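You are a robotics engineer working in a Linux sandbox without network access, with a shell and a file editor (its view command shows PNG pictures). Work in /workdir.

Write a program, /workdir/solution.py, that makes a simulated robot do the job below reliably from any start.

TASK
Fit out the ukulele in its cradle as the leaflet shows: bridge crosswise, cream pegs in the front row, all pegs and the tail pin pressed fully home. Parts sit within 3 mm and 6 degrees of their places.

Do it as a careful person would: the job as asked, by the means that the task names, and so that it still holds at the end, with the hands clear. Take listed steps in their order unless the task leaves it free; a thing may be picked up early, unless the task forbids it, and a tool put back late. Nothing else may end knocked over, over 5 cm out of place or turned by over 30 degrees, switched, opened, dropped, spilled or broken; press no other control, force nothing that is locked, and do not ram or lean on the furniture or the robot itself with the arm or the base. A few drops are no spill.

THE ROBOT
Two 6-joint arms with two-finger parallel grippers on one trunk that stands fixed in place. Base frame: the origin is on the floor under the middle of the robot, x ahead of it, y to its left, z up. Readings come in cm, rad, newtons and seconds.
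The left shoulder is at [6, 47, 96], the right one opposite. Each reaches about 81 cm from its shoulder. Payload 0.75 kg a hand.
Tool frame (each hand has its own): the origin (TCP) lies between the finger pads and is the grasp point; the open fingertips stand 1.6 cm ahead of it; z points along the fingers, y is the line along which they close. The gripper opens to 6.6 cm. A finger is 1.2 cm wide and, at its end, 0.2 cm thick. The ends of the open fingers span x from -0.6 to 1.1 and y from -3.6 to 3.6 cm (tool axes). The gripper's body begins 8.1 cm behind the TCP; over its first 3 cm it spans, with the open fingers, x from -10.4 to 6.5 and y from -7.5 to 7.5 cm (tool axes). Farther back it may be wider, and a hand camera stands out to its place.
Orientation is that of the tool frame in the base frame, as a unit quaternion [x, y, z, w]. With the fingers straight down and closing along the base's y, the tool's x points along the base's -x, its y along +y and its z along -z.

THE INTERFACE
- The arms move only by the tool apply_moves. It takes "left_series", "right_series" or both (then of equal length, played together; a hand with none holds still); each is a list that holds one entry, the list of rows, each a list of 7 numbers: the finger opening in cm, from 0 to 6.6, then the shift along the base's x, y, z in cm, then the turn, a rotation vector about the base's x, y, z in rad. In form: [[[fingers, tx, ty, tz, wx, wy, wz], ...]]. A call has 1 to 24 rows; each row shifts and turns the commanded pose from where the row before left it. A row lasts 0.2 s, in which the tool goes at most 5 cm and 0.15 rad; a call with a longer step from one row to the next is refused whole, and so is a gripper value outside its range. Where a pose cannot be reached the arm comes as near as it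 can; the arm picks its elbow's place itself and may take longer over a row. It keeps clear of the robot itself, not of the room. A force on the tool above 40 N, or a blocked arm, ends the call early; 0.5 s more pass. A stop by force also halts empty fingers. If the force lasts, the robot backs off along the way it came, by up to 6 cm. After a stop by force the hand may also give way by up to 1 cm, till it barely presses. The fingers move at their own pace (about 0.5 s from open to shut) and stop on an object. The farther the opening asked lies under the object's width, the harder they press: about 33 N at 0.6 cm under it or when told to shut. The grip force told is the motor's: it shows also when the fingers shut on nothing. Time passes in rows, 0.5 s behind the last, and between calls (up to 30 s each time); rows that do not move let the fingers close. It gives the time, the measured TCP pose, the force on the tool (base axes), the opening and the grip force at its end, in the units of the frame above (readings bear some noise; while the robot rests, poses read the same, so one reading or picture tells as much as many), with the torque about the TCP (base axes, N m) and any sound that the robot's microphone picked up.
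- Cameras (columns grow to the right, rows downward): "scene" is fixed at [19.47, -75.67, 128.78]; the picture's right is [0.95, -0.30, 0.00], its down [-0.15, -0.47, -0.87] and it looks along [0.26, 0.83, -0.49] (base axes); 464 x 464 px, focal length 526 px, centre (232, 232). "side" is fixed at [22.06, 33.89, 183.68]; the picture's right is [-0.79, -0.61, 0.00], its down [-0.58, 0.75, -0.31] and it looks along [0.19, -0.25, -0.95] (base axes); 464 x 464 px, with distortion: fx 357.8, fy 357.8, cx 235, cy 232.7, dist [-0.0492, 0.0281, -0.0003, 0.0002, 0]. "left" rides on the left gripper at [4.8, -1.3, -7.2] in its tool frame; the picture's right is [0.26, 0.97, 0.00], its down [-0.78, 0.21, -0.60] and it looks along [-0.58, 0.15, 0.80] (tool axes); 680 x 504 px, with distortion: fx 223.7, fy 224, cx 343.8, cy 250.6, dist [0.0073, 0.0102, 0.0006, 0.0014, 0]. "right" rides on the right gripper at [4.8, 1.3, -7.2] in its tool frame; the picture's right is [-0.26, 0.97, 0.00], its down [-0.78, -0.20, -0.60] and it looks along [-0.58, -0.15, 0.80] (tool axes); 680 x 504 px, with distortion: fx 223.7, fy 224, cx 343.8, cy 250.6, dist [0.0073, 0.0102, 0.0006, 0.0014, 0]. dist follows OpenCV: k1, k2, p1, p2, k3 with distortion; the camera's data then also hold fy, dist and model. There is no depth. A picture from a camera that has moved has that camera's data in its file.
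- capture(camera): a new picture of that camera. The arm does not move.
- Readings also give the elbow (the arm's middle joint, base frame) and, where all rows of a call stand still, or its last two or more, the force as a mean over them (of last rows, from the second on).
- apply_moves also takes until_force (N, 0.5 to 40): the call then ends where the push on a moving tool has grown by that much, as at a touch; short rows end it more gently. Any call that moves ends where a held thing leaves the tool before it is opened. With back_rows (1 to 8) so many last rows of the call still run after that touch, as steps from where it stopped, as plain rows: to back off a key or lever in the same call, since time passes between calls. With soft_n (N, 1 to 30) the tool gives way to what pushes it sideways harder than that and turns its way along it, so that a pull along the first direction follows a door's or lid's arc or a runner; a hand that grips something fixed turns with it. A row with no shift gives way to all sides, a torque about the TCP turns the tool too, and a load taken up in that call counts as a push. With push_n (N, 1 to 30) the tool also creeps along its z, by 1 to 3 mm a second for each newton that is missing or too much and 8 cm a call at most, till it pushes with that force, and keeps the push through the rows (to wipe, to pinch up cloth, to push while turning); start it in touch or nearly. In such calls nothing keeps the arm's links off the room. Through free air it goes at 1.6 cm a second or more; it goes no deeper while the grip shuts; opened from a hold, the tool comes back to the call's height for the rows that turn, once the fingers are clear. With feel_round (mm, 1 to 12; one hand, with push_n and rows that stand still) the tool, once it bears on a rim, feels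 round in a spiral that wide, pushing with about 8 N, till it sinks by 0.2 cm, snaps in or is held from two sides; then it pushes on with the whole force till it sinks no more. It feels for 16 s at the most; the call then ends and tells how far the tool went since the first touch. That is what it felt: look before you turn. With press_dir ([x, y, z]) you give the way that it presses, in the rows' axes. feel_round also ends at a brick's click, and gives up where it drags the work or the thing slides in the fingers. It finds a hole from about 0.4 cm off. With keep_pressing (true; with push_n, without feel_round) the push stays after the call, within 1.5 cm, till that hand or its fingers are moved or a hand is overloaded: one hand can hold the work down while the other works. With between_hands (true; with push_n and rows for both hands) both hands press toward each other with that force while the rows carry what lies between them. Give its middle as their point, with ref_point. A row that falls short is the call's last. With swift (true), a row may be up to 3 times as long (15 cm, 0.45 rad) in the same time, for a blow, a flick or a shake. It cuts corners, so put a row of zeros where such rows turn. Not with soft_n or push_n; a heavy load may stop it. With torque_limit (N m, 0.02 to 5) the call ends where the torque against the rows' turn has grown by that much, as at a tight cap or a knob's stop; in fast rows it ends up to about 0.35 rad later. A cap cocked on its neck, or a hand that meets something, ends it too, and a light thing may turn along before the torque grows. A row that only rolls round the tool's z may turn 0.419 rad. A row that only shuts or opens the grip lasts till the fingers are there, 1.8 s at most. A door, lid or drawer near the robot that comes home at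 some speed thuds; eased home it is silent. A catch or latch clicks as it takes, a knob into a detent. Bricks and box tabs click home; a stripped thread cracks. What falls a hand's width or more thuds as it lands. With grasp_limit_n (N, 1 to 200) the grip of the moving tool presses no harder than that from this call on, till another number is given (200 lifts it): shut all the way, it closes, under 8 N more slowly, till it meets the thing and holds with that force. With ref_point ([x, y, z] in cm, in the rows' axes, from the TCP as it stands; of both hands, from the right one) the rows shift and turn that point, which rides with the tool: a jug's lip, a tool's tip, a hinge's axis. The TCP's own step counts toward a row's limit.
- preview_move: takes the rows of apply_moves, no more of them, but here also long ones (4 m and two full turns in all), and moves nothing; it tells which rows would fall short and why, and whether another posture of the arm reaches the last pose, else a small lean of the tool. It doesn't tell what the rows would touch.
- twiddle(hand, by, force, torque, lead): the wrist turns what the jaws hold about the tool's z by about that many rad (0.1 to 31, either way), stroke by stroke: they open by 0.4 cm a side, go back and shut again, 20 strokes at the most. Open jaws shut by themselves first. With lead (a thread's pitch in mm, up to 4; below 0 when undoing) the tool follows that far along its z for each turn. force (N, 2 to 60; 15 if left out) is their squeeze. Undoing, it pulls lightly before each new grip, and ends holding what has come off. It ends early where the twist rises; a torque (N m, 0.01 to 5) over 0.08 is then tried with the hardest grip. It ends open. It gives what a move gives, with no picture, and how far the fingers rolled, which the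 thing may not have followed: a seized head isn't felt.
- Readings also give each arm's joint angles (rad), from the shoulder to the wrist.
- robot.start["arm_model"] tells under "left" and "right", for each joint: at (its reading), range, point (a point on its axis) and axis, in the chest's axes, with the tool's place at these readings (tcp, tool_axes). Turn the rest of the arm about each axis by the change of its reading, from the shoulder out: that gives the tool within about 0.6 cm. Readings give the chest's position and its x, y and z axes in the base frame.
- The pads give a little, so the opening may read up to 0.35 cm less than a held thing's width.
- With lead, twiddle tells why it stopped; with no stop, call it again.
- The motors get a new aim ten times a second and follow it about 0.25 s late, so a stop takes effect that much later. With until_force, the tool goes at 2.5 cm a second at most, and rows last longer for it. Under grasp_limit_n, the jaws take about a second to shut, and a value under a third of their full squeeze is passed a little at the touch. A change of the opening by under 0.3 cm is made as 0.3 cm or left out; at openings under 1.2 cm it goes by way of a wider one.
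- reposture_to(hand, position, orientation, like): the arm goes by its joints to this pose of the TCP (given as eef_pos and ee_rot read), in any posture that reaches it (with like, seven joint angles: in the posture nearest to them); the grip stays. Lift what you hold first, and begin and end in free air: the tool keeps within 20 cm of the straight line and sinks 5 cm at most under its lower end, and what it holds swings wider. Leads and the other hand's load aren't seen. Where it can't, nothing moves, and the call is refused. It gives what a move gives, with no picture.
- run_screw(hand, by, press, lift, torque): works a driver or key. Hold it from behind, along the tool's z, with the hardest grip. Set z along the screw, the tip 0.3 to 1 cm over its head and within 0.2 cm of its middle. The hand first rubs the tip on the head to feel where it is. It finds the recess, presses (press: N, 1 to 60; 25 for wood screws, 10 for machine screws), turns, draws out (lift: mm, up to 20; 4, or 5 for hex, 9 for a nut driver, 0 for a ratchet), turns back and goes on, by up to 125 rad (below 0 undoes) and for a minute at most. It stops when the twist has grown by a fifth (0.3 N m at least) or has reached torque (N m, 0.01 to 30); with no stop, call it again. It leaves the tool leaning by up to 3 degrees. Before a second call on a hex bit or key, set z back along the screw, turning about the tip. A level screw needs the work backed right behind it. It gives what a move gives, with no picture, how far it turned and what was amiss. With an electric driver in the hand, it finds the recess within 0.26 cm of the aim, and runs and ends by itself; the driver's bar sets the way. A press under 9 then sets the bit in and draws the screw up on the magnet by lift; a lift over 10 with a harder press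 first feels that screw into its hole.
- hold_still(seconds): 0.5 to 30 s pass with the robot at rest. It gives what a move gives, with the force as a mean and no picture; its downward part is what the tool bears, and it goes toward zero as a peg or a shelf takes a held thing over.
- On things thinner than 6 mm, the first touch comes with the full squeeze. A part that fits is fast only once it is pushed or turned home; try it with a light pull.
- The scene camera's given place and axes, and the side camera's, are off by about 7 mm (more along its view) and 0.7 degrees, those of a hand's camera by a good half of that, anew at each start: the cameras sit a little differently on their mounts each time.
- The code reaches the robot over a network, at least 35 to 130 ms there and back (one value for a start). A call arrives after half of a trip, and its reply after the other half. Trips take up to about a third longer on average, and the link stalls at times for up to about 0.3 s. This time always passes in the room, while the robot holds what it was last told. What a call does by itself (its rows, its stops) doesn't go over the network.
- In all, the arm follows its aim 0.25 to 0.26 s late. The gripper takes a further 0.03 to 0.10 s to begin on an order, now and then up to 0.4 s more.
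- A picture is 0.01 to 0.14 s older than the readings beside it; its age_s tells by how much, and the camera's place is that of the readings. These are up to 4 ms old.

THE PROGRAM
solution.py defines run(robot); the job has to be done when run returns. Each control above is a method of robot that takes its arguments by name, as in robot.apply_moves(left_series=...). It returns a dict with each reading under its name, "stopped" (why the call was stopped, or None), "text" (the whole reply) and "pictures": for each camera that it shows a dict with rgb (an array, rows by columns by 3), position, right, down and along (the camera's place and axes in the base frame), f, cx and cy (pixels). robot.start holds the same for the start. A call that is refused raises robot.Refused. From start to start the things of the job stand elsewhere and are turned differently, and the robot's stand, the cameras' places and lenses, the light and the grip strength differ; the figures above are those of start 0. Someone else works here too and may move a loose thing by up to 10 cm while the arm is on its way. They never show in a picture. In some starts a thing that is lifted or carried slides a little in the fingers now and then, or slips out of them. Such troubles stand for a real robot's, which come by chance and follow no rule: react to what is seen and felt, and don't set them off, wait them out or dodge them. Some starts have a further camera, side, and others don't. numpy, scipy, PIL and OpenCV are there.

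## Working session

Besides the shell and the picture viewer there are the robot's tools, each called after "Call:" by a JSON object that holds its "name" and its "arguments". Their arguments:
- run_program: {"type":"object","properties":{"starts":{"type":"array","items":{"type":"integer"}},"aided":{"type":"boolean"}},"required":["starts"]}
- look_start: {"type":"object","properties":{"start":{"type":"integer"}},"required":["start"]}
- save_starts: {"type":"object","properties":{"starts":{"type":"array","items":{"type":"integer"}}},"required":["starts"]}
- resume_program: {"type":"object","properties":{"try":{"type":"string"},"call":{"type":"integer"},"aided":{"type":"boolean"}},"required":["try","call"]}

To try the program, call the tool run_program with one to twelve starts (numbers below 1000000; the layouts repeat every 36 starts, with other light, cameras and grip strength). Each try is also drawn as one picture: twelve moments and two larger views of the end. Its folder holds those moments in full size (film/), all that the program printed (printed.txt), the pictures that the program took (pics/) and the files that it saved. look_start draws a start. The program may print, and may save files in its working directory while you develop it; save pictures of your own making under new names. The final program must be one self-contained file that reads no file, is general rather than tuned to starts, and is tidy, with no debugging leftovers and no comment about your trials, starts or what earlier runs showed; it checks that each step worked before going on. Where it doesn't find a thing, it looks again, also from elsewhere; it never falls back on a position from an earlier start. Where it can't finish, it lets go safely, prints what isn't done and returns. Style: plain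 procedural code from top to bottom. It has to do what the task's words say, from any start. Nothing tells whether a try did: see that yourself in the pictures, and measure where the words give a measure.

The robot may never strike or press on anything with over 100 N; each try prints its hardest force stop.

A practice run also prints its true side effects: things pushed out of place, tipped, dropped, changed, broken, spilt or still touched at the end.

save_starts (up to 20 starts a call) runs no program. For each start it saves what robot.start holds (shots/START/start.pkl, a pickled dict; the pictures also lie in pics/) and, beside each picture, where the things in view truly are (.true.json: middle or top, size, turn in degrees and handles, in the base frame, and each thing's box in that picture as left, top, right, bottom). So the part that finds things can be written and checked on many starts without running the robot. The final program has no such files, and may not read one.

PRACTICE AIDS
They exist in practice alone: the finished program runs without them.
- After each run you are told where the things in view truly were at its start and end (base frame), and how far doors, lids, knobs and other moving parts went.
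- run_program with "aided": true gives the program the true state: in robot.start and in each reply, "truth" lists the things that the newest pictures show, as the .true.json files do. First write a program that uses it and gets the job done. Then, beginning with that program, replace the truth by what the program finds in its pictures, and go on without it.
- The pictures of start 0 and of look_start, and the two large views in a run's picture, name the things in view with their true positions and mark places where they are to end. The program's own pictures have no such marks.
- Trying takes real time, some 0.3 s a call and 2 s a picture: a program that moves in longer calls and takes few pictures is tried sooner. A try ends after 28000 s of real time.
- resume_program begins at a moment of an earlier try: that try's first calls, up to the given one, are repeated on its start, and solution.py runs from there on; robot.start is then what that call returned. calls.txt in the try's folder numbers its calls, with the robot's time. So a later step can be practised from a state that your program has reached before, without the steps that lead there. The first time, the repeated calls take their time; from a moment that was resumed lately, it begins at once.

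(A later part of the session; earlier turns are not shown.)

```bash
cd /workdir && cat src/40_scene.py src/50_arm.py
```

```text
# ---------------------------------------------------------------- where things are, and how well that is known
# Each thing (the table and the hands too) has a pose on what carries it. One covariance spans them all.

TABLE_HEIGHT = 74.0
MAP_CORNER, MAP_SIZE, MAP_STEP = np.array([15.0, -75.0]), (425, 750), 0.2


def add_thing(world, name, **facts):
    count = len(world["cov"])
    world["cov"] = np.pad(world["cov"], (0, 6))
    world["things"][name] = dict(name=name, slot=slice(count, count + 6), on=None, local=None, **facts)
    return world["things"][name]


def place_of(thing):
    return thing["local"] if thing["on"] is None else place_of(thing["on"]) @ thing["local"]


def known(thing):
    return thing["local"] is not None and (thing["on"] is None or known(thing["on"]))


def carrier_axes(thing):
    return np.kron(np.eye(2), np.eye(3) if thing["on"] is None else place_of(thing["on"])[:3, :3])


def loosen(world, thing, cov):
    axes = carrier_axes(thing)
    world["cov"][thing["slot"], thing["slot"]] += axes.T @ cov @ axes


def put(world, thing, T, cov, on=None):
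    thing.update(on=on, local=T if on is None else inv(place_of(on)) @ T)
    world["cov"][thing["slot"], :] = world["cov"][:, thing["slot"]] = 0
    loosen(world, thing, cov)


def sway(world, thing, point):
    """How a point that rides with the thing is twisted by errors in all the poses."""
    rates = np.zeros((6, len(world["cov"])))
    while thing is not None:
        arm = np.eye(6)
        arm[:3, 3:] = -skew(point - place_of(thing)[:3, 3])
        rates[:, thing["slot"]] = arm @ carrier_axes(thing)
        thing = thing["on"]
    return rates


def around_it(world, *but):
    return [(t["form"], place_of(t)) for t in world["things"].values() if "form" in t and known(t) and not any(t is b for b in but)]


def in_the_way(world, view, thing):
    return around_it(world, thing) + [(view["fingers"], place_of(view["arm"]))]


def doubt_of(world, view, thing):
    point = place_of(thing)[:3, 3]
    rates = sway(world, thing, point) - sway(world, view["arm"], point)
    return rates, rates @ world["cov"] @ rates.T + spread(0.005, 0.02)


def sighting(world, view, thing, slack=0, start=None):
    return fit(view, thing["form"], place_of(thing), doubt_of(world, view, thing)[1] + slack, in_the_way(world, view, thing), start)


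def locate(world, view, thing, least=0.5, slack=None, start=None):
    """Fits a thing where it is expected, or within the slack if it fits much better there.
    If it is found, corrects its pose, the hand's, and all that hangs on them."""
    if not known(thing):
        return False
    found = sighting(world, view, thing, start=start)
    if slack is not None and found["share"] < 0.8:
        moved = sighting(world, view, thing, slack)
        if merit(moved) > 1.35 * merit(found) and moved["share"] > least:
            loosen(world, thing, slack)
            found = moved
    if found["share"] < least or found["count"] < 12:
        return False
    rates, cov = doubt_of(world, view, thing)
    seen = inv(view["pose"]) @ found["pose"]
    gain = world["cov"] @ rates.T @ np.linalg.inv(cov)
    world["cov"] -= gain @ (cov - found["cov"]) @ gain.T
    for _ in range(3):
        step = gain @ twist_to(place_of(thing), view["pose"] @ seen)
        for other in filter(known, world["things"].values()):
            other["local"] = twisted(other["local"], step[other["slot"]])
        view["pose"] = place_of(view["arm"]) @ view["arm"]["mount"]
    return True


def cells(points):
    return np.clip(np.round((points[..., :2] - MAP_CORNER) / MAP_STEP).astype(int), 0, np.array(MAP_SIZE) - 1)


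def cell_points(stride=1):
    return np.stack(np.meshgrid(*(np.arange(0, n, stride) for n in MAP_SIZE), indexing="ij"), -1) * MAP_STEP + MAP_CORNER


def height_map(world, *but):
    """The height of the table and of what stands on it, seen from above."""
    heights, points = np.full(MAP_SIZE, place_of(world["things"]["table"])[2, 3], np.float32), cell_points()
    placed, ukulele = around_it(world, *but), world["things"]["ukulele"]
    for form, T in placed + ([(leaflet_shape(), place_of(ukulele))] if known(ukulele) else []):
        for piece in form["solids"]:
            corners = cells(carry(T, piece["points"]))
            (x0, y0), (x1, y1) = corners.min(0), corners.max(0) + 1
            normals = piece["planes"][:, :3] @ T[:3, :3].T
            normals[np.abs(normals[:, 2]) < 1e-6, 2] = 1e-6
            z = -(points[x0:x1, y0:y1] @ normals[:, :2].T + piece["planes"][:, 3] - normals @ T[:3, 3]) / normals[:, 2]
            top, bottom = z[..., normals[:, 2] > 0].min(-1), z[..., normals[:, 2] < 0].max(-1)
            heights[x0:x1, y0:y1] = np.maximum(heights[x0:x1, y0:y1], np.where(top > bottom, top, 0))
    return heights


def under(grid, points):
    where = cells(points)
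    return grid[where[..., 0], where[..., 1]]


def corners_of(form):
    return np.vstack([piece["points"] for piece in form["solids"]])


def lying(thing, degrees):
    """The thing turned about x and set down, with the middle of its first piece over the origin."""
    T = spin("x", degrees)
    middle = carry(T, thing["form"]["solids"][0]["middle"])
    return shifted(T, [-middle[0], -middle[1], thing.get("raised", 0) - carry(T, corners_of(thing["form"]))[:, 2].min()])


def probes_of(form, T):
    """Points on top of a shape with their paints, and points just outside it at its foot and at its top."""
    corners, dice = carry(T, corners_of(form)), np.random.default_rng(0)
    gap = 0.5 + 0.03 * np.ptp(corners[:, :2], axis=0).max()
    points = dice.uniform(corners[:, :2].min(0) - gap, corners[:, :2].max(0) + gap, (900, 2))
    above = pose([0, 0, 500], about(0, np.pi))
    depth, paints = cast(np.c_[points * [1, -1] / 500, np.ones(len(points))], pieces_of(dict(pose=above), [(form, T)]))
    on = np.isfinite(depth)
    away = np.linalg.norm(points[:, None] - points[on], axis=-1).min(1)
    ring = points[(away > 0.6 * gap) & (away < 1.2 * gap)][:40]
    rows = np.concatenate([np.flatnonzero(on & (paints == paint))[:40] for paint in np.unique(paints[on])])
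    return np.c_[points, 500 - depth][rows], paints[rows], [at_height(ring, z) for z in (corners[:, 2].min(), corners[:, 2].max())]


def ground_in(view, others):
    """Where the picture shows the table, or other things that are known to stand there."""
    covered = np.zeros(view["rgb"].shape[:2], np.float32)
    for piece, T in pieces_of(view, others):
        points = carry(T, piece["points"])
        if points[:, 2].min() > 0.5:
            cv2.fillConvexPoly(covered, cv2.convexHull(to_pixels(view, flatten(points)).clip(-2000, 2000).astype(np.int32)), 0.7)
    return np.maximum(paint_map(view, PAINT["table"]), covered)


def guesses(world, view, thing, heights):
    """Poses at which the picture has the thing's paints and the ground round them, the likeliest first."""
    others, found = in_the_way(world, view, thing), []
    first = thing["form"]["solids"][0]
    size = np.ptp(corners_of(thing["form"])[:, :2], axis=0).max()
    spots = cell_points(2 + int(size / 12)).reshape(-1, 2)
    spots = np.c_[spots, under(heights, spots)]
    spots = spots[spots[:, 2] < heights.min() + (7 if "hand" in thing else 1)]
    ground, bare = ground_in(view, others), paint_map(view, PAINT["table"])
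    shows = cv2.dilate(paint_map(view, first["paint"], 1.5), np.ones((9, 9))) * (1 - bare) > 0.3
    for tip, period in thing["lies"]:
        base = lying(thing, tip)
        middles = spots + carry(base, first["middle"])
        pixels, ahead = project(view, middles), carry(inv(view["pose"]), middles)
        rows = np.flatnonzero(in_frame(view, pixels) & (ahead[:, 2] > 3) & (np.linalg.norm(ahead, axis=1) < np.minimum(45 + size, 3 * (view["pose"][2, 3] - middles[:, 2]))))
        rows = rows[shows[tuple(pixels[rows].round().astype(int).T[::-1])]]
        depth, paint = cast(ahead[rows] / ahead[rows, 2:], pieces_of(view, others))
        rows = rows[depth > ahead[rows, 2] + np.where(paint == first["paint"], 5, 0)][:30000]
        if not len(rows):
            continue
        clear = lookup(ground, project(view, spots[rows, None] + at_height(circle(min(size / 2 + 1, 8), n=12), 0))).mean(1)
        rows = np.random.default_rng(0).permutation(rows[clear >= min(0.5, clear.max() - 0.2)])[:1200]
        inner, paints, outer = probes_of(thing["form"], base)
        for yaw in np.arange(-period / 2, period / 2, np.clip(300 / size, 5, 20)):
            R = spin("z", yaw)
            inside = project(view, spots[rows, None] + carry(R, inner))
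            outside = [project(view, spots[rows, None] + carry(R, ring)) for ring in outer]
            score = sum(lookup(paint_map(view, p), inside[:, paints == p], cv2.BORDER_CONSTANT).sum(1) for p in set(paints)) / len(paints)
            score += np.maximum(*(lookup(ground, ring) for ring in outside)).mean(1) - lookup(bare, inside).mean(1)
            found += [(score[k], shifted(R @ base, spots[rows[k]])) for k in np.argsort(-score)[:12]]
    best = []
    for score, T in sorted(found, key=lambda pair: -pair[0]):
        apart = (twist_to(T, other) for other in best)
        if score > 0.8 and len(best) < 6 and all(np.linalg.norm(d[:3]) > 1 + size / 25 or np.linalg.norm(d[3:]) > 0.7 for d in apart):
            best.append(T)
    return best


def worth(thing, found):
    """The share of a thing's edges that were found, marked down if they are few for its size."""
    return found["share"] * min(found["count"] / max(30, 5 * np.ptp(corners_of(thing["form"]), axis=0).max()), 1)


def search(world, view, thing, least=0.65):
    """Looks for a thing anywhere in the picture."""
    table, heights, best = world["things"]["table"], height_map(world, thing), None
    slant = thing.get("slant", np.array([0.02, 0.2, 0.2]))
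    rough = 0.4 + np.ptp(corners_of(thing["form"])) / 40
    for T in guesses(world, view, thing, heights):
        camera = sway(world, table, T[:3, 3]) - sway(world, view["arm"], T[:3, 3])
        cov = spread([rough, rough, slant[0]], [*slant[1:], 10], about(2, heading(T) * DEG)) + camera @ world["cov"] @ camera.T
        found = fit(view, thing["form"], T, cov, in_the_way(world, view, thing), tries=1)
        middle = carry(found["pose"], thing["form"]["solids"][0]["middle"])
        if worth(thing, found) > least and under(heights, middle) < middle[2]:
            best, least = (T, found["pose"]), worth(thing, found)
    return best is not None and settle_on(world, view, thing, *best, slant)


def settle_on(world, view, thing, guess, seen, slant):
    """Enters a thing that rests on its support like the guess and shows in the picture at the pose seen."""
    T = twisted(guess, twist_to(guess, seen) * [1, 1, 0, 0, 0, 1])
    put(world, thing, T, spread([5, 5, slant[0]], [*slant[1:], 30], about(2, heading(T) * DEG)), world["things"]["table"])
    return locate(world, view, thing, start=seen)


def in_plain_view(world, view, thing):
    shown = [len(edge_samples(view, [(thing["form"], place_of(thing))], others, 2.5)["pixels"]) for others in (in_the_way(world, view, thing), ())]
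    return shown[0] > max(30, 0.6 * shown[1]) and in_frame(view, project(view, place_of(thing)[:3, 3]), 25)


def review(world, view, thing):
    """Checks a thing's place against the picture, and searches the picture for it if it is unknown or not where it was."""
    there = worth(thing, sighting(world, view, thing)) if known(thing) else 0
    if there < 0.7 and (not known(thing) or in_plain_view(world, view, thing)):
        if search(world, view, thing, max(0.65, there + 0.12)):
            return True
        if there < 0.5:
            thing["local"] = None
    return locate(world, view, thing)


# ---------------------------------------------------------------- the arms
# A joint rests short of its aim by its sag and friction. That lag is learnt for either way of moving and added to the aim.

LAGS = np.array([[0, -1.1, -0.5, 0, 0, 0], [0.11, 1.05, 0.45, 0.15, 0.25, 0.14]]).T * DEG
LAG_DOUBT = np.array([[0.1, 0.4, 0.4, 0.15, 0.2, 0.15], [0.05, 0.25, 0.15, 0.08, 0.1, 0.08]]).T * DEG
LAG_SCATTER = np.array([0.1, 0.16, 0.19, 0.14, 0.18, 0.16]) * DEG
LAG_DRIFT = np.array([0.01, 0.05, 0.06, 0.04, 0.06, 0.05]) * DEG
STIFFNESS = np.array([43, 265, 227, 40, 50, 15]) * 100.0
WIDE_OPEN = 6.6
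LEAST_BEND = 0.4


def camera_pose(picture):
    u, _, v = np.linalg.svd(np.array([picture["right"], picture["down"], picture["along"]]).T)
    return pose(picture["position"], u @ v)


def add_arm(world, hand):
    start = world["robot"].start
    links, q = links_of(start, hand), np.array(start[hand + "_joint angles"])[TURNING]
    mount = inv(tool_at(links, q)) @ camera_pose(start["pictures"][hand])
    arm = add_thing(world, hand, links=links, q=q, aim=q, lags=LAGS.copy(), lag_cov=LAG_DOUBT[..., None] ** 2 * np.eye(2), opening=WIDE_OPEN,
                    width=start[hand + "_width"], mount=mount, told_mount=mount, looked_from=q, astray=True)
    put(world, arm, tool_at(links, q), spread(0.5, 3))
    return arm


def misreading(arm):
    return twist_to(tool_at(arm["links"], arm["q"]), arm["local"])


def as_read(arm, T):
    """What the arm reads when its tool is truly at T (one pose or a stack)."""
    error, T = misreading(arm), np.array(T)
    T[..., :3, 3] -= error[:3]
    T[..., :3, :3] = turn(-error[3:]) @ T[..., :3, :3]
    return T


def note_joints(arm, q):
    arm.update(local=twisted(tool_at(arm["links"], q), misreading(arm)), q=q)


def note(world, reply):
    """Takes in a reply. The tool's place is read more finely than the joints, and so refines them."""
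    for arm in world["arms"]:
        q = np.array(reply[arm["name"] + "_joint angles"])[TURNING]
        T, points, axes = skeleton(arm["links"], q)
        note_joints(arm, q + np.linalg.pinv(np.cross(axes, T[:3, 3] - points).T, 0.1) @ (reply[arm["name"] + "_eef_pos"] - T[:3, 3]))
        arm["width"] = reply[arm["name"] + "_width"]
    world["heard"] += str(reply.get("heard"))


def lag_terms(arm, q, way):
    """What sag and friction count for in the lags of joints that have moved that way. The shoulder's grow with the reach."""
    reach = np.linalg.norm((tool_at(arm["links"], q)[:3, 3] - arm["links"]["shoulder"])[:2])
    return np.c_[np.ones(6), way] * np.array([1, reach / 50, 1, 1, 1, 1])[:, None]


def learn_lags(arm, way):
    terms = lag_terms(arm, arm["q"], way)
    for j in np.flatnonzero(way):
        cov, miss = arm["lag_cov"][j], arm["aim"][j] - arm["q"][j] - terms[j] @ arm["lags"][j]
        gain = cov @ terms[j] / max(terms[j] @ cov @ terms[j] + LAG_SCATTER[j] ** 2, abs(miss) * LAG_SCATTER[j] / 2)
        arm["lags"][j] += gain * miss
        cov -= np.outer(gain, terms[j] @ cov)


def send(world, arm, aims, **options):
    """Plays joint aims, a row each. True if they all ran."""
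    rows = []
    for aim in aims:
        step = twist_to(tool_at(arm["links"], arm["aim"]), tool_at(arm["links"], aim))
        count = int(max(np.linalg.norm(step[:3]) / 4.8, np.linalg.norm(step[3:]) / 0.14)) + 1
        rows += [[float(arm["opening"]), *(step / count).tolist()]] * count
        arm["aim"] = aim
    for first in range(0, len(rows), 24):
        reply = world["robot"].apply_moves(**{arm["name"] + "_series": [rows[first:first + 24]]}, **options)
        note(world, reply)
        if reply["stopped"] or any("out of reach" in key for key in reply):
            for other in world["arms"]:
                other.update(aim=other["q"], astray=True)
            return False
    return True


def bearing_down(arm, newtons):
    """How far the aim has to lie beyond the joints for the fingertips to press straight down with that force."""
    T, points, axes = skeleton(arm["links"], arm["q"])
    return np.cross(axes, carry(T, FINGERTIP) - points) @ (-newtons * UP) / STIFFNESS


def follow(world, arm, path, free=True, newtons=0):
    """Takes the joints along a path, ending with that push. In free air the lags are learnt from where they come to rest."""
    last, run, aims = arm["q"], np.zeros(6), []
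    for k, q in enumerate(path):
        step = (q - last) * (np.abs(q - last) > 0.05 * DEG)
        last, run = last + step, step + run * (step * run >= 0)
        lag = (lag_terms(arm, q, np.sign(run)) * arm["lags"]).sum(1)
        aims += [] if aims else [arm["q"] + lag]
        aims.append(q + lag + bearing_down(arm, newtons * (k + 1) / len(path)))
    arm["lag_cov"][:, 0, 0] += LAG_DRIFT ** 2 * np.linalg.norm(np.abs(np.diff([arm["q"], *path], axis=0)).sum(0)) / DEG
    ran = send(world, arm, aims + aims[-1:])
    if ran and free and not arm["astray"]:
        learn_lags(arm, np.sign(run) * (np.abs(run) > 0.3 * DEG))
    return ran


def relax(world, arm):
    """Takes the push off whatever the hand bears on."""
    follow(world, arm, [arm["q"]], free=False)


def path_through(arm, goals, pace):
    """Joint angles along straight lines through true poses of the tool, eased at each of them."""
    links, path = arm["links"], [arm["q"]]
    for goal in goals:
        a, b = path[-1], joints_for(links, as_read(arm, goal))
        A, B = tool_at(links, a), tool_at(links, b)
        count = 1 + int(np.ceil(1.5 * max(np.linalg.norm(B[:3, 3] - A[:3, 3]) / pace, np.abs(b - a).max() / 0.12)))
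        for share in np.arange(1, count + 1) / count:
            share = share * share * (3 - 2 * share)
            path.append(joints_for(links, pose(A[:3, 3] + share * (B[:3, 3] - A[:3, 3]), tool_at(links, a + share * (b - a))[:3, :3])))
    return [within_reach(links, q, LEAST_BEND) for q in path[1:]]


def move(world, arm, *goals, pace=3.5, free=True, newtons=0):
    return follow(world, arm, path_through(arm, goals, pace), free, newtons)


def steer(world, arm, goal, within, free=True):
    """Moves till the readings have the tool at the goal."""
    for _ in range(4):
        if not move(world, arm, goal, pace=1.0, free=free) or np.linalg.norm(arm["local"][:3, 3] - goal[:3, 3]) < within:
            break


def regain(world, arm):
    """After a stop the commanded pose is unknown: sets it anew, in free air."""
    for _ in range(3):
        if not arm["astray"]:
            return
        aim = within_reach(arm["links"], joints_for(arm["links"], shifted(tool_at(arm["links"], arm["q"]), 1.5 * UP)), 0.6)
        T = tool_at(arm["links"], aim)
        try:
            note(world, world["robot"].reposture_to(hand=arm["name"], position=T[:3, 3].tolist(), like=np.insert(aim, 2, 0).tolist(),
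                                                    orientation=Rotation.from_matrix(T[:3, :3]).as_quat().tolist()))
            arm.update(aim=aim, astray=False)
        except world["robot"].Refused:
            send(world, arm, [aim + [0, -0.15, 0.2, 0, 0, 0]])


def fingers_to(world, arm, opening):
    arm["opening"] = float(np.clip(opening, 0, WIDE_OPEN))
    return send(world, arm, [arm["aim"]] * 3)


def look(world, arm):
    """A picture of the hand's camera, by which the hand is placed against the ukulele if that shows."""
    picture = world["robot"].capture(camera=arm["name"])["pictures"][arm["name"]]
    note_joints(arm, joints_for(arm["links"], camera_pose(picture) @ inv(arm["told_mount"])))
    gone = twist_to(tool_at(arm["links"], arm["looked_from"]), tool_at(arm["links"], arm["q"]))
    far = np.linalg.norm(gone[:3]) + 8 * np.linalg.norm(gone[3:])
    loosen(world, arm, spread(min(0.05 + 0.025 * far, 0.5), min(0.15 + 0.07 * far, 1.5)))
    arm["looked_from"] = arm["q"]
    view = dict(read_picture(picture), arm=arm, pose=arm["local"] @ arm["mount"], fingers=fingers_shape(arm["width"]))
    if arm["mount"] is arm["told_mount"]:
        find_mount(world, view)
    view["placed"] = locate(world, view, world["things"]["ukulele"], least=0.55)
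    return view


def find_mount(world, view):
    """Places the camera on its hand by the fingers in its picture."""
    arm = view["arm"]
    found = fit(dict(view, pose=arm["told_mount"]), view["fingers"], np.eye(4), lever(spread(0.35, 0.4), -arm["told_mount"][:3, 3]))
    if found["share"] > 0.7:
        arm["mount"] = inv(found["pose"]) @ arm["told_mount"]
        view["pose"] = arm["local"] @ arm["mount"]
        loosen(world, arm, spread(0.4, 0.4))


def pointing(arm, x, y, z, tilt, swing=0.5):
    """The tool at a place, leaning by that many degrees: straight ahead (swing 0), or away from its shoulder (swing 1)."""
    bearing = np.arctan2(*(np.array([x, y]) - arm["links"]["shoulder"][:2])[::-1])
    return pose([x, y, z], about(2, swing * bearing) @ about(1, (180 - tilt) * DEG))
```

```bash
cd /workdir && cat src/60_plan.py src/70_survey.py src/80_job.py
```

```text
# ---------------------------------------------------------------- choosing hand, grip and way

HOPELESS = 50.0
FINGER_ROOM = 0.5


def gripper_points(opening):
    """Points on the gripper in the tool's frame, and the room that each needs below it."""
    fingers = [(x, side * (opening / 2 + share * (0.18 + 0.44 * back)), 1.6 - back) for back in (0, 0.5, 1.2, 2.2, 3.5, 5, 7)
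               for x in np.linspace(-0.165 - 0.36 * back, 0.84 + 0.2 * back, 3 + int(back)) for share in (0, 1) for side in (-1, 1)]
    body = [(x, y, z) for x in np.linspace(-10.4, 6.5, 9) for y in np.linspace(-7.5, 7.5, 8) for z in (-8.1, -15)]
    points = np.array(fingers + body)
    return points, 0.12 * (1.6 - points[:, 2])


def widened(heights, by):
    size = 2 * int(round(by / MAP_STEP)) + 1
    return cv2.dilate(heights, cv2.getStructuringElement(cv2.MORPH_ELLIPSE, (size, size)))


def headroom(heights, tools, points, room):
    """The least gap under the points of each of a stack of tools."""
    placed = np.einsum("nij,kj->nki", tools[:, :3, :3], points) + tools[:, None, :3, 3]
    return (placed[..., 2] - under(heights, placed) - room).min(1)


def strain(arm, tools):
    """How awkward each of a stack of tool poses is for the arm."""
    total = 0
    for q in (joints_for(arm["links"], tools), joints_for(arm["links"], as_read(arm, tools))):
        inside = np.minimum(q - arm["links"]["limits"][:, 0], arm["links"]["limits"][:, 1] - q).min(-1)
        excess = [(0.95 - q[..., 2]) / 0.3, (0.6 - q[..., 2]) / 0.08, (0.7 - q[..., 4]) / 0.3, (np.abs(q[..., 3]) - 0.7) / 0.7,
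                  (np.abs(q[..., 5]) - 1.2) / 1.5, (0.2 - inside) / 0.05]
        total = total + sum(np.maximum(e, 0) ** 2 for e in excess) / 2 + HOPELESS * ((q[..., 2] < 0.3) | (q[..., 4] < 0.2))
    return total


def grips_of(part):
    """Poses of the tool in the part's frame, the width that each pinches, and its drawback."""
    grips = []
    for point, closing, width, drawback in part["pinches"]:
        for y in (closing, -closing):
            for tilt in range(-60, 61, 5):
                axes = turn(-y * tilt * DEG) @ np.c_[np.cross(y, -UP), y, -UP]
                grips.append((pose(point - axes @ FINGERTIP, axes), width, drawback + ((tilt - 12) / (30 if tilt > 12 else 18)) ** 2))
    return [np.array(column) for column in zip(*grips)]


def is_round(part):
    return part["alike"] <= 15


def twins(part, T):
    return np.array([T @ spin("z", degrees) for degrees in range(0, 360, part["alike"])])


def grip_costs(arm, grips, poses, heights, spare):
    """The cost of each grip on a part at each pose, with the fingers that much wider open than the part."""
    tools = poses[:, None] @ grips[0]
    costs = strain(arm, tools) + HOPELESS * ((tools[..., 2, 2] > -0.45) | (np.abs(tools[..., 2, 1]) > 0.4))
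    for width in np.unique(grips[1]):
        rows = (costs < HOPELESS) & (grips[1] == width)
        for by, gap in ((0.2, 0.0), (0.6, 0.2)) if rows.any() else ():
            room = headroom(widened(heights, by), tools[rows], *gripper_points(min(width + spare, WIDE_OPEN)))
            costs[rows] += np.minimum((np.maximum(gap - room, 0) / 0.1) ** 2, 2 * HOPELESS if gap == 0 else 1.5)
    return costs


def outward(arm, T):
    return unit((T[:3, 3] - arm["links"]["shoulder"]) * [1, 1, 0])


def far_side(arm, part, seat):
    """From a seat's middle toward its edge or corner that is farthest from the shoulder, in the seat's axes."""
    way = outward(arm, seat) @ seat[:3, :3]
    return (way if is_round(part) else np.sign(way)) * [1, 1, 0]


def canted(arm, part, seat, cant, points):
    """The part at its seat with its far side dipped by the cant, raised till the lowest of the points is level with the seat."""
    T = pose(axes=turn(np.cross(UP, far_side(arm, part, seat) * [*cant, 0]) * DEG))
    return seat @ shifted(T, -carry(T, points)[:, 2].min() * UP)


def seatings(arm, part):
    """The ways in which an arm may bring a part into its seat."""
    return [dict(pose=canted(arm, part, seat, cant, corners_of(part["form"])), cant=cant, drawback=1.5 * k)
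            for seat in twins(part, place_of(part["host"]) @ part["seat"] @ pose(0.25 * UP)) for k, cant in enumerate(part["cants"])]


def goal_costs(arm, grips, goals, heights):
    costs = grip_costs(arm, grips, np.array([goal["pose"] for goal in goals]), heights, FINGER_ROOM)
    return costs + [[goal["drawback"]] for goal in goals]


def plan_transfer(world, part, goals=None, start=None):
    """The best hand and grip to take the part from where it is, or from the start, to its seat or to one of the goals."""
    heights, grips, starts, plans = height_map(world, part), grips_of(part), twins(part, place_of(part) if start is None else start), []
    for arm in world["arms"]:
        ends = goals or seatings(arm, part)
        picks, places = grip_costs(arm, grips, starts, heights, 2 * FINGER_ROOM), goal_costs(arm, grips, ends, heights)
        total = picks.min(0) + places.min(0) + grips[2]
        k = total.argmin()
        plans.append(dict(arm=arm, grip=grips[0][k], width=grips[1][k], cost=total[k], start=starts[picks[:, k].argmin()],
                          goal=ends[places[:, k].argmin()]["pose"]))
    return min(plans, key=lambda plan: plan["cost"])


def best_goal(world, part, goals):
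    """The goal that suits the grip in which the part is held."""
    grips = inv(part["local"])[None], np.array([part["pinched"]])
    return goals[goal_costs(part["hand"], grips, goals, height_map(world, part)).argmin()]


def reach_for(arms, point):
    """The arm that best puts its fingertips on a point, and the most upright pose in which it does so with ease."""
    tilts, options = np.arange(0, 55, 5), []
    for arm in arms:
        tools = np.array([pointing(arm, *point, tilt, 1) @ pose(-FINGERTIP) for tilt in tilts])
        costs = strain(arm, tools) + (tilts / 25) ** 2
        options.append((costs.min(), arm, tools[costs.argmin()]))
    return min(options, key=lambda option: option[0])[1:]


def travel(world, arm, goal, load=None):
    """Takes the hand to the goal, as high over the things as it and its load need."""
    regain(world, arm)
    points, room = gripper_points(arm["width"])
    if load is not None:
        corners = carry(load["local"], corners_of(load["form"]))
        points, room = np.r_[points, corners], np.r_[room, np.zeros(len(corners))]
    heights, here, best = widened(height_map(world, load), 1.5), arm["local"], None
    for level in max(here[2, 3], goal[2, 3]) + np.array([0, 2, 4, 7, 11, 16]):
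        way = [shifted(T, (level - T[2, 3]) * UP) for T in (here, goal)]
        path = path_through(dict(arm, q=joints_for(arm["links"], as_read(arm, way[0])), local=way[0]), way[1:], 1.5)
        tools = np.array([twisted(tool_at(arm["links"], q), misreading(arm)) for q in path])
        gap = min(headroom(heights, tools, points, room).min(), 1.5)
        if best is None or gap > best[0] + 0.1:
            best = gap, [T for T, end in zip(way, (here, goal)) if level - end[2, 3] > 0.5]
        if gap >= 1.5:
            break
    return move(world, arm, *best[1], goal)


# ---------------------------------------------------------------- finding the things

# Places (x, y, z, tilt) from which a hand's camera takes in the table.
STATIONS = {"left": [(48, 10, 98, 15), (42, 5, 96, 0), (44, 36, 98, 0), (52, 36, 98, 25), (34, 28, 96, 0)],
            "right": [(48, -10, 98, 15), (42, -5, 96, 0), (44, -36, 98, 0), (52, -30, 98, 20), (34, -24, 96, 0)]}
PARKED = {"left": (36, 46, 102, 0), "right": (36, -46, 102, 0)}


def park(world, arm):
    if not arm.get("parked"):
        travel(world, arm, pointing(arm, *PARKED[arm["name"]]))
        arm["parked"] = True


def call_up(world, arm):
    """Gives an arm the table to itself."""
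    for other in world["arms"]:
        if other is not arm:
            park(world, other)
    if arm.get("parked"):
        arm.update(parked=False, astray=True)


def stock(world, view, holder):
    """Enters what stands in a holder, which is turned whichever way round the picture bears out."""
    parts = [part for part in world["parts"] if part.get("kept", [None])[0] is holder and not known(part)]
    fingers = [(view["fingers"], place_of(view["arm"]))]
    ways = [holder["local"] @ spin("z", degrees) for degrees in (0, 180)]
    shares = np.array([[fit(view, part["form"], place_of(holder["on"]) @ way @ part["kept"][1], spread(0.2, 1), fingers, tries=1)["share"]
                        for part in parts] for way in ways])
    best = shares.sum(1).argmax()
    if shares[best].sum() > 0.3 * len(parts) + 0.25:
        holder.update(local=ways[best], stocked=True)
        for part, share in zip(parts, shares[best]):
            if share > 0.6 or "hand" not in part:
                put(world, part, place_of(holder) @ part["kept"][1], lever(spread([0.04, 0.04, 0.02], [1.5, 1.5, 5]), -1.3 * UP), holder)


def unstock(world, holder):
    holder.update(stocked=False, local=None)
    for part in world["parts"]:
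        if part["on"] is holder:
            part.update(on=None, local=None)


def take_stock(world, view):
    """Checks or finds all that stands free on the table."""
    for thing in world["things"].values():
        if "form" not in thing or "done" in thing or thing.get("stocked") or thing["name"] == "ukulele" and view["placed"]:
            continue
        if "kept" not in thing or "hand" in thing and thing["on"] is not thing["kept"][0]:
            if review(world, view, thing) and thing["name"] in ("rack", "block"):
                stock(world, view, thing)


def survey(world, enough, jitter=0.0):
    """Looks over the table from one station after another till there is enough."""
    for arm in world["arms"]:
        for k, (x, y, z, tilt) in enumerate(STATIONS[arm["name"]]):
            if enough(arm, k):
                break
            call_up(world, arm)
            travel(world, arm, pointing(arm, x + jitter, y + 2 * jitter, z - abs(jitter), tilt))
            take_stock(world, look(world, arm))


def set_up(robot):
    """The world before anything is seen: the table, the hands, and the parts with their seats, in the leaflet's order."""
    world = dict(robot=robot, things={}, cov=np.zeros((0, 0)), parts=[], heard="")
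    put(world, add_thing(world, "table"), pose([50, 0, TABLE_HEIGHT]), spread([0, 0, 0.5], 0))
    world["arms"] = [add_arm(world, hand) for hand in ("left", "right")]
    ukulele, rack, block = (add_thing(world, name, **KINDS[name]) for name in ("ukulele", "rack", "block"))

    def add_part(name, kind, host, place, kept=None):
        part = add_thing(world, name, kind=kind, host=host, seat=pose(place), **KINDS[kind])
        if kept:
            part["kept"] = kept[0], pose(kept[1])
        world["parts"].append(part)
        return part

    soundboard = add_part("soundboard", "soundboard", ukulele, (0, 0, -0.6))
    add_part("fretboard", "fretboard", ukulele, (0, -21.15, 0))
    add_part("nut", "nut", ukulele, (0, NUT_SLOT, -0.6))
    add_part("saddle", "saddle", soundboard, (0, 0, 1.2), (block, (0, 3, 0.5)))
    add_part("tail pin", "tail pin", ukulele, (0, TAIL_HOLE, -1.35), (rack, (0, -10, 0.4)))
    for k, (x, y) in enumerate(MEDALLION_PITS):
        add_part(f"medallion {k + 1}", "medallion", ukulele, (x, y, -0.6))
    for colour, x in PEG_ROWS.items():
        for k, y in enumerate(PEG_COLUMNS):
            add_part(f"{colour} peg {k + 1}", f"{colour} peg", ukulele, (x, y, -1.35), (rack, (2.75 * np.sign(x), 10 - 5 * k, 0.4)))
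    return world


# ---------------------------------------------------------------- the job

AWKWARD = 12.0


def missing(world):
    return [thing for thing in world["things"].values() if not known(thing)]


def find(world, part):
    """Looks for a part round where it last was, then over the whole table."""
    for dx, dy, height in ((0, 0, 9), (-4, 7, 12), (-4, -7, 12), (-9, 0, 16), (6, 0, 12)) if "last" in part else ():
        arm, tool = reach_for(world["arms"], np.r_[part["last"][:2] + [dx, dy], TABLE_HEIGHT + 3 + height])
        call_up(world, arm)
        arm["opening"] = WIDE_OPEN
        travel(world, arm, tool)
        take_stock(world, look(world, arm))
        if known(part):
            return True
    for jitter in (0, 3, -3):
        survey(world, lambda arm, k: known(part), jitter)
    return known(part)


def fit_part(world, part):
    """Takes a part to its seat, by way of the table if no one grip will do, and starts anew when it goes astray."""
    for _ in range(10):
        if not known(part) and not find(world, part):
            return False
        plan = plan_transfer(world, part)
        if plan["cost"] > AWKWARD:
            relay = plan_relay(world, part)
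            plan = relay if relay["cost"] + AWKWARD / 2 < plan["cost"] else plan
        if plan["cost"] > HOPELESS:
            return False
        if not pick(world, part, plan):
            pass
        elif "relay" in plan:
            set_down(world, part, plan["relay"])
        elif install(world, part):
            if make_sure(world, part):
                return True
            if part["pushes"] and known(part) and in_seat(part):
                return False
        elif held(part):
            put_aside(world, part)
        if part["on"] is plan["arm"]:
            part.update(last=place_of(part)[:3, 3], local=None, on=None)
            fingers_to(world, plan["arm"], WIDE_OPEN)
    return False


def run(robot):
    world = set_up(robot)
    for arm in world["arms"]:
        regain(world, arm)
    survey(world, lambda arm, k: k >= 3 and (arm["name"] == "left" or not missing(world)))
    for part in world["parts"]:
        part["done"] = part["host"].get("done", True) and fit_part(world, part)
    for arm in world["arms"]:
        park(world, arm)
    undone = [part["name"] for part in world["parts"] if not part["done"]]
    print("Not done: " + ", ".join(undone) if undone else "The ukulele is fitted out.")
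```

```bash
cd /workdir && cat src/75_hands.py dev/hooks.py
```

```text
# ---------------------------------------------------------------- taking and letting go


def apart(A, B):
    twist = twist_to(A, B)
    return np.linalg.norm(twist[:3]), np.linalg.norm(twist[3:]) / DEG


def slackness(part, shift, degrees):
    """The covariance of a held part that may have slid or turned so much between the fingertips."""
    tool = part["on"]["local"]
    cov = spread(shift * np.array([1, 0.25, 1]), degrees * np.array([0.3, 1, 0.5]), tool[:3, :3])
    return lever(cov, place_of(part)[:3, 3] - carry(tool, FINGERTIP))


def held(part):
    return part["on"] is part.get("hand") and part["hand"]["width"] > 0.5 * part["pinched"]


def see_held(world, part):
    """A look at a held part and at what lies under it. False if the part is no longer in the hand."""
    if not held(part):
        return False
    view = look(world, part["hand"])
    if part["host"] is not world["things"]["ukulele"]:
        locate(world, view, part["host"])
    loosen(world, part, slackness(part, 0.015, 0.4))
    any(locate(world, view, part, 0.45, slackness(part, *slack)) for slack in ((0.3, 8), (0.7, 20)))
    return True


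def see_standing(world, arm, part):
    """A look at a part that stands free or in its holder."""
    view, holder = look(world, arm), part["on"]
    part["last"] = place_of(part)[:3, 3]
    if not holder.get("stocked"):
        return review(world, view, part)
    if sum(locate(world, view, thing) for thing in world["things"].values() if holder is thing or holder is thing["on"]):
        return True
    unstock(world, holder)
    return False


def pick(world, part, plan):
    """Takes the part with the planned grip. False if it is not where the plan has it, or is not in the hand afterwards."""
    arm, planned = plan["arm"], place_of(part)
    grip = inv(planned) @ plan["start"] @ plan["grip"]
    call_up(world, arm)
    arm["opening"] = min(plan["width"] + 2 * FINGER_ROOM + 0.2, WIDE_OPEN)
    for height in (5, 1.8):
        travel(world, arm, shifted(place_of(part) @ grip, height * UP))
        if not see_standing(world, arm, part):
            return False
        shift, degrees = apart(planned, place_of(part))
        if shift > 2 or degrees > 12:
            return False
    steer(world, arm, place_of(part) @ grip, 0.18)
    fingers_to(world, arm, 0)
    holder = part["on"]
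    part.update(hand=arm, pinched=plan["width"])
    off = (inv(arm["local"]) @ place_of(part) @ grip)[:3, 3] * [1, 0, 1]
    put(world, part, arm["local"] @ pose(off) @ inv(grip), np.zeros((6, 6)), arm)
    loosen(world, part, slackness(part, 0.1, 2))
    move(world, arm, shifted(arm["local"], 3 * UP), pace=1.0, free=False)
    if not held(part) and holder.get("stocked"):
        unstock(world, holder)
    return see_held(world, part)


def let_go(world, part, support):
    """Opens the fingers as wide as there is room for, and lifts the hand off the part."""
    arm, heights = part["hand"], widened(height_map(world, part), 0.2)
    relax(world, arm)
    openings = np.minimum(part["pinched"] + np.array([2.5, 1.6, 1.1, 0.7]), WIDE_OPEN)
    roomy = [w for w in openings if headroom(heights, arm["local"][None], *gripper_points(w))[0] > 0]
    put(world, part, place_of(part), spread(0.15, 3), support)
    fingers_to(world, arm, (roomy or openings[-1:])[0])
    move(world, arm, shifted(arm["local"], 3.5 * UP), pace=1.0, free=False)


# ---------------------------------------------------------------- setting a part into its seat

WAIST, SHOULDER, PITCH, ROLL = FINE_JOINTS = [0, 1, 4, 5]


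def seat_of(part, lift=0.0):
    """The part's seat, turned the way round that is nearest to how the part is now."""
    seat = place_of(part["host"]) @ part["seat"]
    yaw = heading(inv(seat) @ place_of(part))
    return seat @ pose(lift * UP) @ spin("z", yaw if is_round(part) else part["alike"] * round(yaw / part["alike"]))


def over_rim(part):
    """How high the points of the part's foot are over the rim of its seat."""
    return carry(inv(seat_of(part, part["depth"])) @ place_of(part), part["foot"])[:, 2]


def off_seat(part):
    """How far the part's foot is aside of its seat."""
    return np.linalg.norm((carry(inv(seat_of(part)) @ place_of(part), part["foot"]) - part["foot"])[:, :2], axis=1).max()


def proud(part):
    return over_rim(part).max() + part["depth"]


def caught(part):
    return over_rim(part).max() < -part["entry"] and off_seat(part) < 0.3


def lead_of(part):
    """From where the part is to land to the middle of its seat."""
    seat = seat_of(part)
    return seat[:3, :3] @ (far_side(part["hand"], part, seat) * [*part["lead"], 0])


def joint_rates(part):
    """How a held part shifts, and turns about the vertical, with each joint."""
    arm = part["hand"]
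    points, axes = skeleton(arm["links"], arm["q"])[1:]
    return np.c_[np.cross(axes, place_of(part)[:3, 3] - misreading(arm)[:3] - points), axes[:, 2]].T


def sink(world, part, by, shift=np.zeros(3), yaw=0.0):
    """Lowers a held part by the shoulder alone, while waist and wrist make up the rest of a shift and a turn.
    The elbow, which sticks, is left alone. Tells how far the part came down."""
    arm, before, rates = part["hand"], place_of(part)[2, 3], joint_rates(part)
    aim = arm["aim"].copy()
    aim[FINE_JOINTS] += np.linalg.solve(rates[:, FINE_JOINTS], [*shift, yaw])
    lag = lag_terms(arm, arm["q"], np.ones(6))[SHOULDER] @ arm["lags"][SHOULDER]
    aim[SHOULDER] = arm["q"][SHOULDER] + lag - by / rates[2, SHOULDER]
    send(world, arm, [(arm["aim"] + aim) / 2, aim])
    return before - place_of(part)[2, 3]


def bottom_out(world, part, most):
    """Lowers a held part till it bears on something, or by that much."""
    push, end = 0.25, place_of(part)[2, 3] - most
    while push < 0.6 and place_of(part)[2, 3] > end and not part["hand"]["astray"]:
        push += 0.15 * (sink(world, part, push) < 0.06)


def line_up(world, part, cant, aside):
    """Brings the held part just over the near side of its seat, far side dipped. Gives the pose in which it is to land."""
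    arm = part["hand"]
    for attempt in range(6):
        seat = seat_of(part, part["depth"])
        landing = shifted(canted(arm, part, seat, cant, part["foot"]), aside - lead_of(part))
        hover = shifted(landing, 0.7 * UP + 0.2 * outward(arm, seat))
        miss = twist_to(place_of(part), hover)
        if attempt and np.linalg.norm(miss[:2]) < 0.35 and abs(miss[2]) < 0.35 and np.linalg.norm(miss[3:]) < 1.5 * DEG:
            break
        if over_rim(part).min() < 0.2:
            move(world, arm, shifted(arm["local"], (0.8 - over_rim(part).min()) * UP), pace=0.4, free=False)
        regain(world, arm)
        steer(world, arm, hover @ inv(part["local"]), 0.2)
        if not see_held(world, part):
            break
    return landing


def feel_in(world, part, landing):
    """Steers the held part down on the landing. From there it slides across the seat till it drops in or gets nowhere."""
    arm, push, stalls, lead = part["hand"], 0.2, 0, lead_of(part)
    for _ in range(30):
        heights = over_rim(part)
        if arm["astray"] or heights.max() < -part["entry"] - 0.18 or stalls > 4 + np.linalg.norm(lead) / 0.06:
            break
        miss = twist_to(place_of(part), shifted(landing, 2 * lead * (stalls > 0)))
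        rates = joint_rates(part)[:3, SHOULDER]
        shift = (0.7 * (miss[:3] - min(miss[2], 0) * rates / rates[2])).clip(-0.08, 0.08) * [1, 1, 0]
        came = sink(world, part, max(push, heights.min() / 2), shift, 0 if is_round(part) or stalls else 0.6 * miss[5])
        if came > 0.05:
            push = 0.2
        elif over_rim(part).min() < -0.04 or push > 0.6:
            push, stalls = push + np.clip(part["bearing"] - push, -0.15, 0.15), stalls + 1
        else:
            push += 0.15


def enter(world, part, cant):
    """Offers the held part to its seat, a little farther off the middle each time, till its whole foot is in."""
    for attempt in range(10):
        aside = 0.04 * np.sqrt(attempt) * np.array([np.cos(2.4 * attempt), np.sin(2.4 * attempt), 0])
        landing = line_up(world, part, cant, aside)
        if held(part):
            feel_in(world, part, landing)
        if not see_held(world, part) or strain(part["hand"], seat_of(part) @ inv(part["local"])) > HOPELESS and not caught(part):
            return False
        if caught(part):
            return True
    return False


def bear_down(world, arm, goal, newtons):
    """Pushes straight down toward the goal. If nothing snaps, the wrist rocks a little, as only a straight push takes a peg home."""
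    if move(world, arm, goal, pace=0.3, free=False, newtons=newtons) and newtons > 12 and "snap" not in world["heard"]:
        aim = arm["aim"].copy()
        aim[PITCH] = arm["q"][PITCH] + bearing_down(arm, newtons)[PITCH]
        send(world, arm, [aim + np.eye(6)[PITCH] * degrees * DEG for degrees in (0, 0, 0.4, 0.8, 0.8, 0.3, -0.3, -0.7, -0.7, 0)])


def push_in(world, part):
    """Takes a part that has entered its seat as far down as the grip will."""
    if not part["pushes"]:
        bottom_out(world, part, over_rim(part).min() + part["depth"] + 0.05)
    for newtons in part["pushes"]:
        if "snap" not in world["heard"] and (newtons == part["pushes"][0] or see_held(world, part)):
            bear_down(world, part["hand"], seat_of(part, 0.2) @ inv(part["local"]), newtons)


def inspect(world, view, part):
    """Measures how high and how straight a part sits in its seat. False if it does not show there."""
    if part["host"] is not world["things"]["ukulele"]:
        locate(world, view, part["host"])
    T = seat_of(part, 0.2) if known(part) else place_of(part["host"]) @ part["seat"]
    put(world, part, T, spread([0.03, 0.03, 0.2], [2, 2, 30 if is_round(part) else 0.5]), part["host"])
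    return locate(world, view, part, 0.55, spread([0.1, 0.1, 0.4], 6))


def in_seat(part):
    return over_rim(part).min() < -0.15 and off_seat(part) < 0.3


def overlook(world, part, height=4.0, swing=0.0):
    """A look at a part's seat from above."""
    top = carry(place_of(part["host"]) @ part["seat"], corners_of(part["form"])[:, 2].max() * UP)
    arm, tool = reach_for(world["arms"], top + height * UP)
    call_up(world, arm)
    arm["opening"] = WIDE_OPEN
    travel(world, arm, twisted(tool, np.r_[0, 0, 0, swing * DEG * UP]))
    return look(world, arm)


def press(world, part, newtons):
    """Presses on top of a part with the shut fingers."""
    top = corners_of(part["form"])[:, 2].max() * UP
    arm, tool = reach_for(world["arms"], carry(place_of(part), top))
    axes = tool[:3, :3]
    tip = axes @ (FINGERTIP - [np.clip(8 * axes[2, 0], -0.45, 0.45), 0, 0])
    call_up(world, arm)
    arm["opening"] = 0
    travel(world, arm, pose(carry(place_of(part), top) + 2 * UP - tip, axes))
    look(world, arm)
    steer(world, arm, pose(carry(place_of(part), top) + 0.5 * UP - tip, axes), 0.12)
    look(world, arm)
    bear_down(world, arm, pose(carry(seat_of(part, 0.2), top) - tip, axes), newtons)
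    relax(world, arm)
    move(world, arm, shifted(arm["local"], 2.5 * UP), pace=1.0, free=False)
    fingers_to(world, arm, 4)
    return arm


def make_sure(world, part):
    """Checks that a part is home, and presses it while it is in its seat but not home. A push fit is home once it has snapped."""
    arm = part["hand"]
    for newtons in (*part["presses"], None):
        snapped = bool(part["pushes"]) and "snap" in world["heard"]
        seen = inspect(world, look(world, arm), part) or snapped or any(inspect(world, overlook(world, part, 4, swing), part) for swing in (25, -25))
        if snapped or seen and proud(part) < part["home"] and lean(inv(seat_of(part)) @ place_of(part)) < 4:
            return True
        if not seen:
            part.update(last=place_of(part)[:3, 3], local=None)
        if not seen or not in_seat(part) or newtons is None:
            return False
        arm = press(world, part, newtons)


def install(world, part):
    """Carries the held part to its seat, sets it in and lets go. False if it did not get in."""
    goal = best_goal(world, part, seatings(part["hand"], part))
    for offset in part.get("asides", []) + [(0, 0, 0)]:
        travel(world, part["hand"], shifted(goal["pose"], offset + (part["depth"] + 1.4) * UP) @ inv(part["local"]), part)
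        if not see_held(world, part):
            return False
    world["heard"] = ""
    if not enter(world, part, goal["cant"]):
        return False
    push_in(world, part)
    let_go(world, part, part["host"])
    return True


# ---------------------------------------------------------------- setting a part down on the table


def bare_spots(world, arm, part):
    """Places in the middle of the table with room for the part, by a fresh picture."""
    call_up(world, arm)
    travel(world, arm, pointing(arm, *STATIONS[arm["name"]][1]), part if part["on"] is arm else None)
    view, level = look(world, arm), place_of(world["things"]["table"])[2, 3]
    spots = np.array([(x, y, level) for x in range(30, 56, 2) for y in range(-24, 25, 2)])
    room = np.linalg.norm(part["foot"], axis=1).max() + 2.2
    rings = np.vstack([at_height(circle(radius, n=16), 0) for radius in np.arange(0.3, room + 0.5, 0.5)])
    spots = spots[lookup(paint_map(view, PAINT["table"]), project(view, spots[:, None] + rings), cv2.BORDER_CONSTANT).mean(1) > 0.97]
    chosen = []
    for spot in spots[np.argsort(np.linalg.norm(spots[:, :2] - [42, 0], axis=1))]:
        chosen += [spot] * all(np.linalg.norm(spot - other) > 5 for other in chosen)
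    return chosen


def resting(part, spot, tip, yaws):
    return [dict(pose=pose(spot) @ spin("z", yaw) @ lying(part, tip), drawback=0) for yaw in yaws]


def plan_relay(world, part):
    """The best plan to stand the part on the table somewhere from where a hand takes it well to its seat."""
    best = dict(cost=np.inf)
    for spot in bare_spots(world, reach_for(world["arms"], place_of(part)[:3, 3])[0], part):
        for yaw in range(0, part["alike"], 45):
            goals = resting(part, spot, 0, range(yaw, 360, part["alike"]))
            plan = dict(plan_transfer(world, part, goals), relay=goals)
            if plan["cost"] < best["cost"]:
                plan["cost"] += plan_transfer(world, part, start=goals[0]["pose"])["cost"]
                best = min(best, plan, key=lambda plan: plan["cost"])
    return best


def set_down(world, part, goals):
    """Stands the held part on the table, in the one of the poses that suits the grip."""
    arm, table = part["hand"], world["things"]["table"]
    goal = best_goal(world, part, goals)["pose"]
    travel(world, arm, shifted(goal, 2.5 * UP) @ inv(part["local"]), part)
    for gap in (1.0, 0.7):
        if not see_held(world, part):
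            return False
        regain(world, arm)
        steer(world, arm, shifted(goal, gap * UP) @ inv(part["local"]), 0.25)
    bottom_out(world, part, place_of(part)[2, 3] - goal[2, 3] + 1)
    let_go(world, part, table)
    loosen(world, part, spread([0.2, 0.2, 0.1], 3))
    return review(world, look(world, arm), part)


def put_aside(world, part):
    """Frees the hand of a part that would not go in."""
    move(world, part["hand"], shifted(part["hand"]["local"], 3 * UP), pace=1.0, free=False)
    spots = bare_spots(world, part["hand"], part)
    if held(part) and spots:
        set_down(world, part, [goal for spot in spots for lie in part["lies"] for goal in resting(part, spot, lie[0], range(0, 360, 45))])




import pickle, time, traceback
LOG, MOVES, CLOCK, BUDGET = [], [], [0.0], dict(looks=330, wall=2600)
_look, _fit, _run = look, fit, run
OUT = open("log.txt", "w")
def fmt(a):
    return " ".join(str(np.round(x, 2).tolist() if isinstance(x, np.ndarray) else round(float(x), 2) if isinstance(x, (float, np.floating)) else x) for x in a)
def say(*a):
    OUT.write("%d " % (len(LOG) - 1) + fmt(a) + "\n"); OUT.flush()
def snapshot(world):
    return {n: place_of(t) for n, t in world["things"].items() if known(t)}
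def close_log(world):
    if LOG and "after" not in LOG[-1]:
        LOG[-1]["after"] = snapshot(world); LOG[-1]["cam"] = LOG[-1].pop("view")["pose"]
        pickle.dump(LOG[-1], open("look%03d.pkl" % (len(LOG) - 1), "wb")); LOG[-1] = dict(after=0)
class Spy:
    def __init__(s, robot): s.robot, s.start, s.Refused, s.calls = robot, robot.start, robot.Refused, 0
    def __getattr__(s, name):
        def call(**k):
            r = getattr(s.robot, name)(**k); s.last = r; s.calls += 1; CLOCK[0] = r.get("time", CLOCK[0])
            extra = {k: v for k, v in r.items() if not k.startswith(("left_", "right_", "chest")) and k not in ("text", "pictures", "time", "truth", "taken", "stops so far") and "allow a turn" not in k and v is not None}
            if extra: say("call", s.calls, name, str(extra)[:300])
            return r
        return call
def look(world, arm):
    close_log(world)
    if len(LOG) > BUDGET["looks"] or time.time() - T0 > BUDGET["wall"]: raise RuntimeError("budget")
    LOG.append(dict(fits=[], hand=arm["name"], width=arm["width"], before=snapshot(world), call=world["robot"].calls))
    view = _look(world, arm); r = world["robot"].last
    pic = dict(r["pictures"][arm["name"]]); pic["rgb"] = cv2.imencode(".png", pic["rgb"])[1]
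    LOG[-1].update(picture=pic, view=view, q=arm["q"], truth=r.get("truth"))
    return view
def fit(view, form, T, cov, others=(), start=None, tries=3):
    f = _fit(view, form, T, cov, others, start, tries)
    if LOG and "fits" in LOG[-1]:
        kind = [k for k, v in KINDS.items() if v["form"] is form]
        LOG[-1]["fits"].append((kind[0] if kind else "fingers", T, cov, f))
    return f
_send, SENDS = send, []
def send(world, arm, aims, **o):
    close_log(world)
    r = _send(world, arm, aims, **o); SENDS.append((len(LOG), arm["name"], arm["aim"], arm["q"], len(aims))); arm["force"] = np.array(world["robot"].last[arm["name"] + "_contact_force"])
    return r
def shares():
    return " ".join("%s %.2f/%d" % (k[:3], f["share"], f["count"]) for k, _, _, f in LOG[-1].get("fits", [])[-3:])
_follow = follow
def follow(world, arm, path, free=True, newtons=0):
    rec = dict(hand=arm["name"], q0=arm["q"], aim0=arm["aim"], path=np.array(path), lags=arm["lags"].copy(), free=free, newtons=newtons, look=len(LOG), astray=arm["astray"])
    r = _follow(world, arm, path, free, newtons)
    MOVES.append(dict(rec, q=arm["q"], aim=arm["aim"], ran=r, force=arm["force"], links=arm["links"]))
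    return r
def where(part):
    if not known(part) or not known(part["host"]): return ["?"]
    S = seat_of(part, part["depth"]); d = twist_to(S, place_of(part)); o = outward(part["hand"], S); B = np.array([o, np.cross(UP, o), UP])
    if part["kind"] in ("nut", "saddle"): B = np.array([np.sign(S[0, 0]) * S[:3, 0], np.sign(S[1, 1]) * S[:3, 1], UP])
    return ["%+.2f %+.2f" % tuple((B @ d[:3])[:2]), "h %+.2f %+.2f" % (over_rim(part).min(), over_rim(part).max()), "r %+.1f %+.1f %+.1f" % tuple(B @ d[3:] / DEG)]
def traced(name, tell):
    inner = globals()[name]
    def outer(world, *a, **k):
        c = world["robot"].calls; r = inner(world, *a, **k); say(name, *tell(r, world["robot"].calls - c, *a)); return r
    globals()[name] = outer
traced("see_held", lambda r, n, p: [*where(p), "F", p["hand"]["force"].round(0).astype(int), "w", p["hand"]["width"], (inv(p["hand"]["local"]) @ place_of(p))[:3, 3], shares()])
traced("see_standing", lambda r, n, a, p: [r, place_of(p)[:3, 3] if known(p) else None, shares()])
traced("line_up", lambda r, n, p, *a: [n, *where(p)])
traced("sink", lambda r, n, p, by, *a: [by, *where(p), p["hand"]["force"].round(0).astype(int)])
traced("inspect", lambda r, n, v, p: [p["name"], r, "proud", proud(p), *where(p), shares()])
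traced("enter", lambda r, n, p, c: ["-----", p["name"], r, n])
traced("push_in", lambda r, n, p: [n, *where(p)])
traced("press", lambda r, n, p, f: [f])
traced("pick", lambda r, n, p, pl: [p["name"], r, pl["arm"]["name"], "cost", pl["cost"], "w", pl["width"], "tilt", np.arcsin(-(pl["goal"] @ pl["grip"])[2, 0]) / DEG, "relay" in pl])
traced("set_down", lambda r, n, p, g: [r, g[0]["pose"][:3, 3], place_of(p)[:3, 3] if known(p) else None, lean(place_of(p)) if known(p) else None, shares()])
traced("find", lambda r, n, p: [p["name"], r, *([place_of(p)[:3, 3], lean(place_of(p))] if r else [])])
traced("survey", lambda r, n, *a: [n])
traced("fit_part", lambda r, n, p: ["=====", p["name"], r, n, "calls; now", WORLD[0]["robot"].calls, "t", CLOCK[0], "cpu", time.process_time(), "wall", time.time() - T0])
WORLD, T0, _set_up = [], time.time(), set_up
def set_up(robot):
    WORLD.append(_set_up(Spy(robot))); return WORLD[0]
def run(robot):
    try: _run(robot)
    except Exception: print(traceback.format_exc()[-500:] if "budget" not in traceback.format_exc() else "budget")
    close_log(WORLD[0]); pickle.dump(MOVES, open("moves.pkl", "wb")); pickle.dump(SENDS, open("sends.pkl", "wb"))
    print(len(LOG), "looks", WORLD[0]["robot"].calls, "calls", round(CLOCK[0]), "s; wall", round(time.time() - T0))
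```

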